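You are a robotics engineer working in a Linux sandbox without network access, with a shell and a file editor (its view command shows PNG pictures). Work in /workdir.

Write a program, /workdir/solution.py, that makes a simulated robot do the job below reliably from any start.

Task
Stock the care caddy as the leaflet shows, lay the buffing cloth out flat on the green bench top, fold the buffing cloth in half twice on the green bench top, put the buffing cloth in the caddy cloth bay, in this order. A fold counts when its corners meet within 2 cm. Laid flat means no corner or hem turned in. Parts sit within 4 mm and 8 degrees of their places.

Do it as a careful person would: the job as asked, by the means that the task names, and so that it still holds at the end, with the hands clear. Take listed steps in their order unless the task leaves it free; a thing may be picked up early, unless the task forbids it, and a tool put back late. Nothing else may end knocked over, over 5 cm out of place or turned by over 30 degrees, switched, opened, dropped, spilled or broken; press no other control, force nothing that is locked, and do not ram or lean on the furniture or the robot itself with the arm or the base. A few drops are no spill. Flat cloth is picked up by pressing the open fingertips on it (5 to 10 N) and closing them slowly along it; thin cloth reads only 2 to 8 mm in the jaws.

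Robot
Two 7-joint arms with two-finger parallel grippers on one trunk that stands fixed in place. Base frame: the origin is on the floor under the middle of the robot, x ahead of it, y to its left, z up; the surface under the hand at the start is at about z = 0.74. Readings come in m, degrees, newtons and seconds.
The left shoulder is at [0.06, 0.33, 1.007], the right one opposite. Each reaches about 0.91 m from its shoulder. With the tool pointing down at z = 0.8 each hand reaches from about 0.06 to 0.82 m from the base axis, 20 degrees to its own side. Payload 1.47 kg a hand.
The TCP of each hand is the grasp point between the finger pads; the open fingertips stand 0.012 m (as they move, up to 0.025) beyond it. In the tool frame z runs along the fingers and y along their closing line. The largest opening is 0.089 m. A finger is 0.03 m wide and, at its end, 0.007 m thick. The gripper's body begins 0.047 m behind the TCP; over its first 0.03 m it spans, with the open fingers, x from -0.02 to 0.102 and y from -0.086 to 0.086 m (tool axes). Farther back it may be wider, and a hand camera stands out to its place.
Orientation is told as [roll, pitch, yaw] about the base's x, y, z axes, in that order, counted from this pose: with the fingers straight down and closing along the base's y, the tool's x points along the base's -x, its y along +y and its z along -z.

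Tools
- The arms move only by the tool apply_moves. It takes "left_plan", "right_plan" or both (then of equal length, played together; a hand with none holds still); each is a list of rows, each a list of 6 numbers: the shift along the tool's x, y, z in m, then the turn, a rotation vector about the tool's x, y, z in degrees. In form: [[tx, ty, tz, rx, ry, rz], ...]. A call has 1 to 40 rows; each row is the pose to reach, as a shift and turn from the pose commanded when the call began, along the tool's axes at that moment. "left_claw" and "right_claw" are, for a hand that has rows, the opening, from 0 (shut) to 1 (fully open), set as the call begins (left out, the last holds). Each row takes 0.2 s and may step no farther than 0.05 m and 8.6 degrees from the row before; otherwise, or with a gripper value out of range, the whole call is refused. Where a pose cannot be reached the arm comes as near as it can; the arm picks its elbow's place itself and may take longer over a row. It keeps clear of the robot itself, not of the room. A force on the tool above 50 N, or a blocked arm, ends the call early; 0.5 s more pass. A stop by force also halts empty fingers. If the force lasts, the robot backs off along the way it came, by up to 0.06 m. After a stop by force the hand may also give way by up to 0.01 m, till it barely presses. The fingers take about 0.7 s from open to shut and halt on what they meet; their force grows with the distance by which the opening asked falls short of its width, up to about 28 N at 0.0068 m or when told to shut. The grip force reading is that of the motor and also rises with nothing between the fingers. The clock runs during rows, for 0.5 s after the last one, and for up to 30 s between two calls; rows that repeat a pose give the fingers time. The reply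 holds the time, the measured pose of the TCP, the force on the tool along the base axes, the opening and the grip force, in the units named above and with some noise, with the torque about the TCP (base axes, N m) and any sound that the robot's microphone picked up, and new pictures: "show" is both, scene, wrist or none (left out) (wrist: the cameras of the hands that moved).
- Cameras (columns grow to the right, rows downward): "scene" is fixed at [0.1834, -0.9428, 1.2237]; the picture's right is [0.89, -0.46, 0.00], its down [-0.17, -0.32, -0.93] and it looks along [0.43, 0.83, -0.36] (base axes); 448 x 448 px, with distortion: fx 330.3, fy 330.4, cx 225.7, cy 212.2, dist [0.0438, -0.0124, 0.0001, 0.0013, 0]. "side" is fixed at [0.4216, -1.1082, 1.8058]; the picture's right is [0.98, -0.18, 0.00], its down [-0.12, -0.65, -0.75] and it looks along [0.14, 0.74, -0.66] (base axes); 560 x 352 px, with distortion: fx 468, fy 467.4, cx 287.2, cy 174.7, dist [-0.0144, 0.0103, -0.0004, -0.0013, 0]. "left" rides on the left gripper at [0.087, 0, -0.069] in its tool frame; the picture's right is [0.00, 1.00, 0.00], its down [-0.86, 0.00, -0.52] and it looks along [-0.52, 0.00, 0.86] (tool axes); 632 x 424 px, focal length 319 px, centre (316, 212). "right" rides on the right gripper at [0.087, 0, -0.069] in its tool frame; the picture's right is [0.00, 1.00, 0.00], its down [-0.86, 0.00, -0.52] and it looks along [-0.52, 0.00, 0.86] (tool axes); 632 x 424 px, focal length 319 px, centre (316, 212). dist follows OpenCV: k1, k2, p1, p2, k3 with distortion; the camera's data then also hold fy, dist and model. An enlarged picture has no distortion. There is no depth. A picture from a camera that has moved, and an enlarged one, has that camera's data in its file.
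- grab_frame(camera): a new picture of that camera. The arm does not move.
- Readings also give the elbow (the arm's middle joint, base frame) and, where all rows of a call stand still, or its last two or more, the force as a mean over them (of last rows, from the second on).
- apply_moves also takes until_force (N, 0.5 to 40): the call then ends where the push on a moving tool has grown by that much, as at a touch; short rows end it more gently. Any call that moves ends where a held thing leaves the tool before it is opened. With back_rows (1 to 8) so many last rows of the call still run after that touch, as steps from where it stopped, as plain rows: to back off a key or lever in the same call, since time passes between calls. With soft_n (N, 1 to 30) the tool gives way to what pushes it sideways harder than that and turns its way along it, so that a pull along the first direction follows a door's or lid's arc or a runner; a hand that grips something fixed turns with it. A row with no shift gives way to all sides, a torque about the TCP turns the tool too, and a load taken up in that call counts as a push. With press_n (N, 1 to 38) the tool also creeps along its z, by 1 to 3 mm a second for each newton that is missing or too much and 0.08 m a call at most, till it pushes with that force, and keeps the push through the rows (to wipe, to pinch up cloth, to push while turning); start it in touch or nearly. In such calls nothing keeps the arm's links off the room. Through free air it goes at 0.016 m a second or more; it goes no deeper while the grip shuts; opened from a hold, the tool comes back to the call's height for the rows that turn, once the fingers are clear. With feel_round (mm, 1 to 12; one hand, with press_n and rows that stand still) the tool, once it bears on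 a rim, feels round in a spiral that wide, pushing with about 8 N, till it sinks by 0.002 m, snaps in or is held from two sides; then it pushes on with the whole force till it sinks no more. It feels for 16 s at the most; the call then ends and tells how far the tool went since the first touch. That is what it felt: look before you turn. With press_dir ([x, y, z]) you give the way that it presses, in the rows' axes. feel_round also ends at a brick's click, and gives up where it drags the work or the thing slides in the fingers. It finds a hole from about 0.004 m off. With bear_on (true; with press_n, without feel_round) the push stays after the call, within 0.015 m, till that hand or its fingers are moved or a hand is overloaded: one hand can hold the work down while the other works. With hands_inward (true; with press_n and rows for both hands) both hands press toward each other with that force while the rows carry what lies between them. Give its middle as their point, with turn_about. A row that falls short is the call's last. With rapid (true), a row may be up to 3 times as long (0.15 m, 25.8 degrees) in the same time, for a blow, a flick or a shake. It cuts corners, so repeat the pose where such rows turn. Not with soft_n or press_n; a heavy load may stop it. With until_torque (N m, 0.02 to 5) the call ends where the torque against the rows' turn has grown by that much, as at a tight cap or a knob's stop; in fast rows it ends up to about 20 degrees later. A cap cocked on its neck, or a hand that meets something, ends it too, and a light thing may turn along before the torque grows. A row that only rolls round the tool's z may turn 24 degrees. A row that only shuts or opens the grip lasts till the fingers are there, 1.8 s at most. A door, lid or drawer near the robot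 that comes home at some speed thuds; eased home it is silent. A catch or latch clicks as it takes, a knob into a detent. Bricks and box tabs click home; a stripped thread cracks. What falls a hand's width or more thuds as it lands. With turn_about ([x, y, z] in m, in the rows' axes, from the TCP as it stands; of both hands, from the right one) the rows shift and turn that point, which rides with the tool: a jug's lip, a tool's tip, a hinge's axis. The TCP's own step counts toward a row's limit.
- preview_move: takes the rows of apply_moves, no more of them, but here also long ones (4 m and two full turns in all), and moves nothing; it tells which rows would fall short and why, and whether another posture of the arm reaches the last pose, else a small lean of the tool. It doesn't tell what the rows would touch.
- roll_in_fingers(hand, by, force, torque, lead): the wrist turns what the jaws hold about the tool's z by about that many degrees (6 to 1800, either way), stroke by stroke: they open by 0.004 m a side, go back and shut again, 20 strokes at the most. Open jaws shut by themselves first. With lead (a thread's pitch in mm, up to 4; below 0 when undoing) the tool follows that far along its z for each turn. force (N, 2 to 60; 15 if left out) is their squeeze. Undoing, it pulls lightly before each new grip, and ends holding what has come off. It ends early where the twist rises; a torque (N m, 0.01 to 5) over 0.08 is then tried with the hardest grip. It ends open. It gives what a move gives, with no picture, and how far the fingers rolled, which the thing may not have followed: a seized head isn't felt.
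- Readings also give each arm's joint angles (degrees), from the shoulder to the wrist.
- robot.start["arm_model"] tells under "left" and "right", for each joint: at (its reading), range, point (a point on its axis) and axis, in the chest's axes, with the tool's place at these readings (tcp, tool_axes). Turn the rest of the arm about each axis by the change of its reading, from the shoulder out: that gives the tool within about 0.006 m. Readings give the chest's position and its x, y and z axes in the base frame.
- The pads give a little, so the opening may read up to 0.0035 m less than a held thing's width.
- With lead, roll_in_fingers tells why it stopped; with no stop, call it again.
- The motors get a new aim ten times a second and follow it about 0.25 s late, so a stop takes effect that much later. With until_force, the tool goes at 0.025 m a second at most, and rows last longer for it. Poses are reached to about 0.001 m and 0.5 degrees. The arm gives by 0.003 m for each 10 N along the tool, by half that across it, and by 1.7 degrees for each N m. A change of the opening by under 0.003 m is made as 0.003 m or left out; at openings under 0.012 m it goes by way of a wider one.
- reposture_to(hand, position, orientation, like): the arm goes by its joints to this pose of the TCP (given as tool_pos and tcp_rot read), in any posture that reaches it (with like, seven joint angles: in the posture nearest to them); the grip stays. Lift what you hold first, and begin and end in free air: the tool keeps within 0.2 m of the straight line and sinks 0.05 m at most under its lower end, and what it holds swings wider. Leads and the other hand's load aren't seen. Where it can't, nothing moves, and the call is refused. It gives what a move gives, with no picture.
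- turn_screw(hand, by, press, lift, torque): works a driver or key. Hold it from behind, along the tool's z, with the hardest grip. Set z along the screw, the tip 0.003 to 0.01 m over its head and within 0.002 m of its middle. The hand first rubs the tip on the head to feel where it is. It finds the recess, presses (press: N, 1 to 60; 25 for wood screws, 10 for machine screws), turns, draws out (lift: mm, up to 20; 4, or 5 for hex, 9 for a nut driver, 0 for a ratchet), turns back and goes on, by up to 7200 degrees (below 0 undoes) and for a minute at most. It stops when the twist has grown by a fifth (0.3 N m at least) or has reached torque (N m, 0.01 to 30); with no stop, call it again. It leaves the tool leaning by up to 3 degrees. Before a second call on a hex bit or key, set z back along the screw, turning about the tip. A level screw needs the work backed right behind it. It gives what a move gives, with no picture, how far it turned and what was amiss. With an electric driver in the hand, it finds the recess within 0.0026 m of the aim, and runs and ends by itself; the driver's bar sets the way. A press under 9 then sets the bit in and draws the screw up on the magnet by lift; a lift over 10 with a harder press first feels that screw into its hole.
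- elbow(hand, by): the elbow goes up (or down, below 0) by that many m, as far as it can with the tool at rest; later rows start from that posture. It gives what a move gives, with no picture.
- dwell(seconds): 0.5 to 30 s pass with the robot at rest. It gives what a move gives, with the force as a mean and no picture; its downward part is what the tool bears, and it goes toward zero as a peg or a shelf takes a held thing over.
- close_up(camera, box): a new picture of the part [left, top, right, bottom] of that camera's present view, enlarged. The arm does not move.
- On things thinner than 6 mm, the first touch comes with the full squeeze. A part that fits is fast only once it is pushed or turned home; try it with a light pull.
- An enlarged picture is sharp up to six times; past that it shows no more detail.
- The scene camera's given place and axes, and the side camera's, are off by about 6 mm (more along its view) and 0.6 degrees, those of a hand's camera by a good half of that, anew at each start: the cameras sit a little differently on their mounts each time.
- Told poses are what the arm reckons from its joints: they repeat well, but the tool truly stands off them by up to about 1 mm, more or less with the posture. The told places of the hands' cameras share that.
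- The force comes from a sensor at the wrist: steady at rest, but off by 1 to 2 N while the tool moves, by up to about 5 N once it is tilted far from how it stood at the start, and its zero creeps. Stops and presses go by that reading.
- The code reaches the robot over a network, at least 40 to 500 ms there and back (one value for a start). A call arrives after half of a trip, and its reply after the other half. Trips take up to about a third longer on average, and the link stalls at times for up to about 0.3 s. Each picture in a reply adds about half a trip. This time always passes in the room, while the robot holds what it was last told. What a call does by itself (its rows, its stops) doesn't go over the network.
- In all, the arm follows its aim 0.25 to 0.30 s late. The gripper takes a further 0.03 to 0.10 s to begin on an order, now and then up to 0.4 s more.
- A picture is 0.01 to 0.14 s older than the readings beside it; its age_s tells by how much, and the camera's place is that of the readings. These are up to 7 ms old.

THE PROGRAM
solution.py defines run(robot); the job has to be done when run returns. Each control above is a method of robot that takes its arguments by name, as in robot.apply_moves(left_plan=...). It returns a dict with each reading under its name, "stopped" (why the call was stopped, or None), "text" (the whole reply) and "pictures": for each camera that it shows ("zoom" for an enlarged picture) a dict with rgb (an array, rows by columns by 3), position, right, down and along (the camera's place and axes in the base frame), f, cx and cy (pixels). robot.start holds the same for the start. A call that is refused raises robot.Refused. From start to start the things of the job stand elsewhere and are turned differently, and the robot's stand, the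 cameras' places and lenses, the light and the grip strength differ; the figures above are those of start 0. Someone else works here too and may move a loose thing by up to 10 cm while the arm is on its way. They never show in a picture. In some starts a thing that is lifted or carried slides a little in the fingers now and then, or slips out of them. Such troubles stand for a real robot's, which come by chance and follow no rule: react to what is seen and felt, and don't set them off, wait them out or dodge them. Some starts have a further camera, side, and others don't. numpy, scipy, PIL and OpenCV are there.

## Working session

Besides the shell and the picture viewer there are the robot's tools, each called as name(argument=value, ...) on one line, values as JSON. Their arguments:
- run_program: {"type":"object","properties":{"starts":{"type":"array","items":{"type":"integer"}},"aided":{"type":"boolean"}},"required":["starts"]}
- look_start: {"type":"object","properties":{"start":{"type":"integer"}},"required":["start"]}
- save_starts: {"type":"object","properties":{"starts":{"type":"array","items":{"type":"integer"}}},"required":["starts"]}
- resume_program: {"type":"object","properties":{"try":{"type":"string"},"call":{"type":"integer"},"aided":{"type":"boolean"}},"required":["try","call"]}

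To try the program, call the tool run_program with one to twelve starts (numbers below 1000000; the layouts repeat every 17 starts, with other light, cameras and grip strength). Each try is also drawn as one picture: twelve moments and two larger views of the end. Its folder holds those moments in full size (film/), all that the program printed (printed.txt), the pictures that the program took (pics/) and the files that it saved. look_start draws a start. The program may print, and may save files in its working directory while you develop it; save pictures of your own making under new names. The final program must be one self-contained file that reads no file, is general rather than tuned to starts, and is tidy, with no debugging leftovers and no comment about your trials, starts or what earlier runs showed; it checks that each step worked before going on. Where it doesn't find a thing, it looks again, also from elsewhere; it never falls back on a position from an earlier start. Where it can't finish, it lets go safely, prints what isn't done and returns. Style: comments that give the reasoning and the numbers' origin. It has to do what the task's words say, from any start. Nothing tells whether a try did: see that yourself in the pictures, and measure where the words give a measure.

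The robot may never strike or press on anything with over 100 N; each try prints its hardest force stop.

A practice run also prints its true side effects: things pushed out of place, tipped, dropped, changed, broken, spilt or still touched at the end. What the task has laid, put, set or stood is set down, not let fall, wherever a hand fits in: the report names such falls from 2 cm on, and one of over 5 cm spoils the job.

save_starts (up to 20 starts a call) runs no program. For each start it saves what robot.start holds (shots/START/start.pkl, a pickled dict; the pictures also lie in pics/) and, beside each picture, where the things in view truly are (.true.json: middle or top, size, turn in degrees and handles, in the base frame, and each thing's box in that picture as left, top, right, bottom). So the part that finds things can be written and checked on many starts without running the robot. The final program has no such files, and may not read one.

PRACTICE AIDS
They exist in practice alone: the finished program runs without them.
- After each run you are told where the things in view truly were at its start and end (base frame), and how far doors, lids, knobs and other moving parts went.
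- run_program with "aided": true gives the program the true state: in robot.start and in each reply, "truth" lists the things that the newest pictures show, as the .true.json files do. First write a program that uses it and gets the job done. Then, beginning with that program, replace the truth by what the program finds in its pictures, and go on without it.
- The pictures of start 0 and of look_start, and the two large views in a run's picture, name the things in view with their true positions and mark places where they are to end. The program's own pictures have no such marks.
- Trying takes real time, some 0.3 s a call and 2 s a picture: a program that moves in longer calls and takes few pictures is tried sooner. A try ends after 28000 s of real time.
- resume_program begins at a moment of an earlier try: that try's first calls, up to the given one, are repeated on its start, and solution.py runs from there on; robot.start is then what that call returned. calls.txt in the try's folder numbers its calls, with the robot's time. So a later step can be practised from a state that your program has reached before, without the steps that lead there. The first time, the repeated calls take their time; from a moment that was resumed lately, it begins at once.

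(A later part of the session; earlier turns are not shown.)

```bash
cd /workdir && cat dev/e_stock.py
```

```text
# ---------------------------------------------------------------------------
# Stocking the caddy. The right hand does it all: only it reaches the pockets.
# ---------------------------------------------------------------------------
class Grasp:
    """A way to hold a part: the hand turned by `yaw` about the part's axis and
    tipped by `pitch` about its closing line, which leaves the pads flat on it.
    `pos` and `rot` are the hand's pose in the part's frame."""

    PLAY = 0.011        # the jaws come down this much wider than the part

    def __init__(self, part, yaw, pitch):
        shape = part.shape
        self.part, self.yaw, self.pitch = part, yaw, pitch
        self.width = 2 * (shape.radius + np.abs(heading(yaw + 90)[:2]) @ shape.core)
        self.rot = attitude(yaw, pitch, yaw + 180)
        tip = tip_length(self.width)
        if part.upright():
            # The middle of what the pads touch lies on the part's axis, and no
            # corner of a fingertip (0.016 m from its middle) comes lower than `hold`.
            behind = min(0.02, (shape.height - part.hold) / 2)
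            height = part.hold + behind * -self.rot[2, 2] + 0.016 * abs(self.rot[2, 0])
            self.pos = height * UP - (tip - behind) * self.rot[:, 2]
        else:
            # On a part that lies, the lower corner of the fingertips stops 2 mm
            # over what it lies on (a part's own x then points down).
            rise = 0.002 + 0.016 * abs(self.rot[0, 0]) - shape.radius - shape.core[0]
            self.pos = np.array([-max(rise, -0.012), 0, 0.5 * shape.height]) - tip * self.rot[:, 2]
        self.origin = None      # at the moment it was taken: a picture, the hand's pose and the part's

    def hand_at(self, foot, axes):
        return foot + axes @ self.pos, axes @ self.rot

    def part_at(self, pos, rot):
        axes = rot @ self.rot.T
        return pos - axes @ self.pos, axes

    def correct(self, hand, part):
        """Take these poses of the hand and of the part for the grasp."""
        self.pos, self.rot = (hand[0] - part[0]) @ part[1], part[1].T @ hand[1]

    def points(self):
        """The part's surface in the tool's frame."""
        mesh = self.part.shape.mesh[:, ::4]
        mesh = np.concatenate([mesh] + [mesh[:-1] + s * np.diff(mesh, axis=0) for s in (0.25, 0.5, 0.75)])
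        return (mesh.reshape(-1, 3) - self.pos) @ self.rot


class Stocker:
    ENOUGH = 0.012      # more clearance than this is no better

    def __init__(self, bench):
        self.bench, self.rig = bench, bench.rig

    def stock(self):
        """Fill the pockets in the leaflet's order. A part that slips, or that
        someone moves, is looked for and taken afresh."""
        for part in self.bench.parts:
            for _ in range(10):
                if not part.seated:
                    self.stow(part)
            if not part.seated:
                raise Failed(f"the {part.name} is not in its pocket")

    def stow(self, part):
        """One try at a part."""
        if part.pose is None:
            self.bench.hunt(part)
        grasp = self.plan(part)
        if not self.pick(grasp):
            return
        if not (self.insert(grasp) if part.upright() else self.stand_up(grasp)):
            self.put_back(grasp)
            self.bench.hunt(part, self.rig.pose("right")[0])
        # A part may also have dropped into its pocket.
        if part.upright() and np.linalg.norm((part.pose[0] - part.seat(self.bench.caddy)[0])[:2]) < 0.03:
            self.check_seat(part)

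    # -- choosing how to hold and turn --------------------------------------------
    def choose(self, part, options, opening):
        """Of (key, hand pose) options, the key of the one that is clearest of
        the neighbours and, that given, the least turn away; None if none fits."""
        points, now, rated = hand_points(opening), self.rig.pose("right")[1], []
        for key, pose in options:
            room = min(self.bench.clearance(points, [pose], part), self.ENOUGH)
            rated.append((room - 0.0006 * np.linalg.norm(rotvec(now.T @ pose[1])), room, key, pose))
        for _, room, key, (pos, rot) in sorted(rated, key=lambda r: -r[0]):
            if room > 0.0015 and self.rig.fits("right", [(pos, rot), (pos + 0.04 * UP, rot)]):
                return key
        return None

    def goal(self, grasp):
        """Where the part is to go, as a pose: into its pocket, turned in any way
        that fits; a fallen part is first stood on a free spot of the bench."""
        part, caddy = grasp.part, self.bench.caddy
        if part.upright():
            foot, axes = part.seat(caddy)
            poses = [(foot, axes @ turn(UP, a)) for a in np.radians(np.arange(0, 360, 10 if part.round else 180))]
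        else:
            spots = self.bench.free_spots(part)
            poses = [(foot, turn(UP, a)) for foot in spots for a in np.radians(np.arange(0, 360, 20))]
        return self.choose(part, [(pose, grasp.hand_at(*pose)) for pose in poses], grasp.width + 0.007)

    def plan(self, part):
        """A grasp that fits both where the part is and where it is to go."""
        if part.upright():
            yaws = range(0, 360, 10 if part.round else 90)
            choices = [[(yaw, pitch) for yaw in yaws for pitch in {size, -size}] for size in (0, 12, 24, 36)]
        else:
            # Half of the quarter turn is taken before it, half after.
            choices = [[(0, size), (180, -size)] for size in (55, 65, 45, 75, 90)]
        for choice in choices:
            grasps = [Grasp(part, *angles) for angles in choice]
            for width in sorted({round(g.width, 4) for g in grasps}):
                options = [(g, g.hand_at(*part.pose)) for g in grasps if round(g.width, 4) == width]
                for _ in range(2):
                    grasp = self.choose(part, options, width + Grasp.PLAY)
                    if grasp is not None and self.goal(grasp) is not None:
                        return grasp
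                    options = [option for option in options if option[0] is not grasp]
        raise Failed(f"the hand cannot get at the {part.name}")

    # -- picking ----------------------------------------------------------------
    def over(self, pose, height=HOVER):
        pose = at(pose[0], max(height, pose[0][2] + 0.03)), pose[1]
        return self.bench.leant("right", *pose) or pose

    def pick(self, grasp):
        """Take the part. False if it is not where it was, or the way is not clear any more."""
        bench, rig, part = self.bench, self.rig, grasp.part
        opening, before = grasp.width + Grasp.PLAY, part.pose
        bench.travel("right", self.over(grasp.hand_at(*before)), grip=opening, hold=1)
        if part not in bench.note_parts(hand_view(rig, "right"), [p for p in bench.parts if not p.seated]):
            bench.hunt(part)
            return False
        if part.pose[1][:, 0] @ before[1][:, 0] < -0.7:      # the eraser looks alike from both ends
            part.pose = part.pose[0], turn(UP, np.pi) @ part.pose[1]
        pos, rot = grasp.hand_at(*part.pose)
        if (np.linalg.norm(part.pose[0] - before[0]) > 0.012 or np.abs(part.pose[1] - before[1]).max() > 0.3
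                or bench.clearance(hand_points(opening), [(pos, rot)], part) < 0.0012):
            return False
        # Quickly to just over the part, then slowly enough to stop at a touch.
        top = max(body[:, 2].max() for body in part.shape.bodies(*part.pose))
        above = at(pos, top + tip_length(opening) + 0.012), rot
        rig.play({"right": [self.over((pos, rot), rig.pose("right")[0][2]), above]})
        stopped = rig.go("right", pos, rot, step=0.01, until_force=5)["stopped"]
        view = hand_view(rig, "right")
        pose, agreed = part.refine(view, view.free, part.pose, 0.005)
        self.debug0(locals())
        if not stopped and agreed > 0.3 and np.linalg.norm(pose[0] - part.pose[0]) < 0.003:
            rig.grip("right", 0.0)
            if abs(rig.opening("right") - grasp.width + 0.0015) < 0.004:
                self.note_grasp(grasp, (pose[0] + part.pose[0]) / 2)
                return True
            rig.grip("right", opening)
        rig.go("right", *above)
        return False

    def note_grasp(self, grasp, foot):
        """Record how the part sits in the jaws, which have drawn it to their middle."""
        part, (pos, rot) = grasp.part, self.rig.pose("right")
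        closing, axes = at(rot[:, 1], 0), part.pose[1]
        if not (part.round and part.upright()):
            axes = turn(UP, np.radians(bearing(closing) - bearing(axes @ grasp.rot[:, 1]))) @ axes
        foot = foot + closing * ((pos - foot) @ closing)
        # The pocket will be judged by the camera, so the middle is taken as that sees it.
        view = hand_view(self.rig, "right")
        shift = part.shape.fit(view, lambda v: (foot + v[0] * closing, axes), [0.0], view.free, prior=300)[0]
        part.pose = foot + np.clip(shift[0], -0.001, 0.001) * closing, axes
        grasp.correct((pos, rot), part.pose)
        grasp.origin = view, (pos, rot), part.pose
        self.dy = shift[0]

    def holds(self, grasp, view):
        """Whether the part is still held well enough; the grasp is brought up to date.
        The camera rides with the hand, so unless the part has slid or turned between
        the pads, its edges and print are on the same pixels as when it was taken."""
        rig, shape = self.rig, grasp.part.shape
        if abs(rig.opening("right") - grasp.width + 0.0015) > 0.004:
            return False
        first, (pos, rot), (foot, axes) = grasp.origin
        pivot = pos + (tip_length(grasp.width) - 0.012) * rot[:, 2]
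        points, normals = foot + shape.surface[0] @ axes.T, shape.surface[1] @ axes.T
        points = points[(((first.pos - points) * normals).sum(1) > 0)
                        & (first.sample(first.free, first.project(points)) > 0.99)]
        before, after = first.sample(first.edges(), first.project(points)), view.edges()
        before = unit(before - before.mean())

        def moved(values):
            tipped = turn(rot[:, 1], values[1])
            return tipped, pivot - tipped @ (pivot + values[0] * axes[:, 2])

        def score(rows):
            pixels = first.project(np.array([points @ r.T + p for r, p in map(moved, rows)], np.float32))
            seen = view.sample(after, pixels)
            seen -= seen.mean(1, keepdims=True)
            return seen @ before / np.maximum(np.linalg.norm(seen, axis=1), 1e-6)

        trials = level_grid((-0.003, -0.2), (0.016, 0.2), (0.001, 0.02), 0).reshape(-1, 3)[:, :2]
        values, match = climb(score, trials[np.argmax(score(trials))], (0.0005, 0.01))
        still = score(np.zeros((1, 2)))[0]
        self.debug(locals())
        if match < still + 0.1:
            values = np.zeros(2)
        if match < 0.4 or values[0] > 0.014 or abs(values[1]) > 0.19:
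            return False
        tipped, shift = moved(values)
        grasp.correct((pos, rot), (tipped @ foot + shift, tipped @ axes))
        return True

    # -- carrying and putting down ------------------------------------------------
    def carry(self, grasp, goal):
        """Take the part to that pose, as low as the other things allow: it falls less if it slips."""
        bench, rig = self.bench, self.rig
        start, end = rig.pose("right"), grasp.hand_at(*goal)
        points = np.vstack([hand_points(grasp.width, 0.016), grasp.points()])
        needed = min(0.8 * bench.clearance(points, [end], grasp.part), self.ENOUGH)
        for raised in np.arange(0.006, 0.15, 0.012):
            path = [bench.leant("right", at(start[0], max(start[0][2], end[0][2] + raised)), start[1]),
                    bench.leant("right", end[0] + raised * UP, end[1]), end]
            lifted = None if None in path else rig.way({"right": path[:1]}, lenient=True)[1]
            spins = lifted and rig.way({"right": path[1:]}, lifted, lenient=True)[0]
            print("     carry",round(raised,3),[p is None for p in path],spins) if spins is None else 0
            if spins is not None:
                rows = rig.rows({"right": path[0]}, {"right": path[1:2]}, 0.008, 4.0, spins)["right"]
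                if bench.clearance(points, rows, grasp.part) >= min(needed, 0.8 * bench.clearance(points, path[:1], grasp.part)):
                    return not (rig.go("right", *path[0], step=0.02)["stopped"]
                                or rig.play({"right": path[1:]}, step=0.03, hold=1)["stopped"])
        return False

    def insert(self, grasp):
        """Carry the part to its pocket and lower it in. False if it is still in the hand, or lost."""
        bench, rig, part = self.bench, self.rig, grasp.part
        goal = self.goal(grasp)
        if goal is None or not self.carry(grasp, (at(goal[0], Caddy.TOP + 0.016), goal[1])):
            print('     no carry',goal is None)
            return False
        # Pocket and part are seen by one camera from the same distance, so its errors and the arm's drop out.
        view = hand_view(rig, "right")
        if not self.holds(grasp, view):
            return False
        part.pose = grasp.part_at(*rig.pose("right"))
        if not bench.recheck_caddy(view):
            return False
        seat, axes = part.seat(bench.caddy)[0], goal[1]
        if not part.round:
            axes = bench.caddy.axes() @ turn(UP, np.pi * (axes[:, 0] @ bench.caddy.axes()[:, 0] < 0))
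        # The hand wanders by about 0.5 mm, so a part that catches on the rim gets a second
        # try at the same place, and then at places round it, as far apart as the pocket's play.
        misses = [np.zeros(3)] * 2 + [0.0015 * heading(a) for a in (0, 180, 60, 240, 120, 300)]
        for miss in misses + [0.003 * heading(a) for a in range(0, 360, 45)]:
            above, down = (grasp.hand_at(at(seat + miss, z), axes) for z in (Caddy.TOP + 0.003, seat[2] - 0.003))
            rig.play({"right": [(at(rig.pose("right")[0], max(above[0][2], rig.pose("right")[0][2])), above[1]),
                                above]}, step=0.02)
            rig.go("right", *down, step=0.005, until_force=5)
            self.debug2(locals())
            if rig.opening("right") < grasp.width - 0.006:
                return False
            # On the rim the rounded foot sinks by 4 mm at most.
            if grasp.part_at(*rig.pose("right"))[0][2] < Caddy.TOP - 0.008:
                self.release(grasp, grasp.width + 0.007)
                part.pose = seat, axes
                return True
        return False

    def stand_up(self, grasp):
        """Turn a fallen part upright in the air and stand it on the bench."""
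        rig, part = self.rig, grasp.part
        goal = self.goal(grasp)
        if goal is None:
            return False
        end = grasp.hand_at(*goal)
        high = HOVER + 0.06
        path = [(at(rig.pose("right")[0], high), rig.pose("right")[1]), (at(end[0], high), end[1]),
                (end[0] + 0.02 * UP, end[1])]
        lifted = rig.way({"right": path[:1]})[1]
        if lifted is None or rig.way({"right": path[1:]}, lifted)[0] is None:
            return False
        if rig.go("right", *path[0], step=0.025)["stopped"] or rig.play({"right": path[1:]}, step=0.025)["stopped"]:
            return False
        rig.go("right", end[0] - 0.005 * UP, end[1], step=0.005, until_force=4)
        self.release(grasp, grasp.width + 0.014)
        part.pose = goal
        return True

    def release(self, grasp, opening):
        """Open, and draw the hand straight up off the part."""
        self.rig.grip("right", opening)
        pos, rot = self.rig.pose("right")
        self.rig.play({"right": [(pos + 0.04 * UP, rot), self.over((pos, rot), HOVER + 0.015)]}, hold=1)

    def put_back(self, grasp):
        """Set whatever is still in the jaws down where the part came from. It
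        may hang far lower than it was taken, so the hand feels its way down."""
        rig = self.rig
        if rig.opening("right") > 0.005:
            (pos, rot), origin = rig.pose("right"), grasp.origin[1]
            if np.linalg.norm((pos - origin[0])[:2]) > 0.005:
                high = HOVER + 0.07
                rig.go("right", *self.over((pos, rot), high), step=0.025)
                rig.play({"right": [self.over(origin, high), (origin[0] + 0.06 * UP, origin[1])]}, step=0.025)
            rig.go("right", *origin, step=0.01, until_force=4)
        self.release(grasp, grasp.width + Grasp.PLAY)
        grasp.part.pose = None

    def check_seat(self, part):
        """Look whether the part stands in its pocket; if not, find where it is."""
        bench, rig = self.bench, self.rig
        for yaw in (None, 200, 100, 290):
            part.pose, part.seated = part.seat(bench.caddy), True
            if yaw is not None:
                bench.travel("right", self.over((part.pose[0], attitude(yaw)), HOVER + 0.015), hold=1)
            view = hand_view(rig, "right")
            bench.recheck_caddy(view)
            if bench.shows_seated(view, part):
                return
        part.seated = False
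        bench.hunt(part)
```

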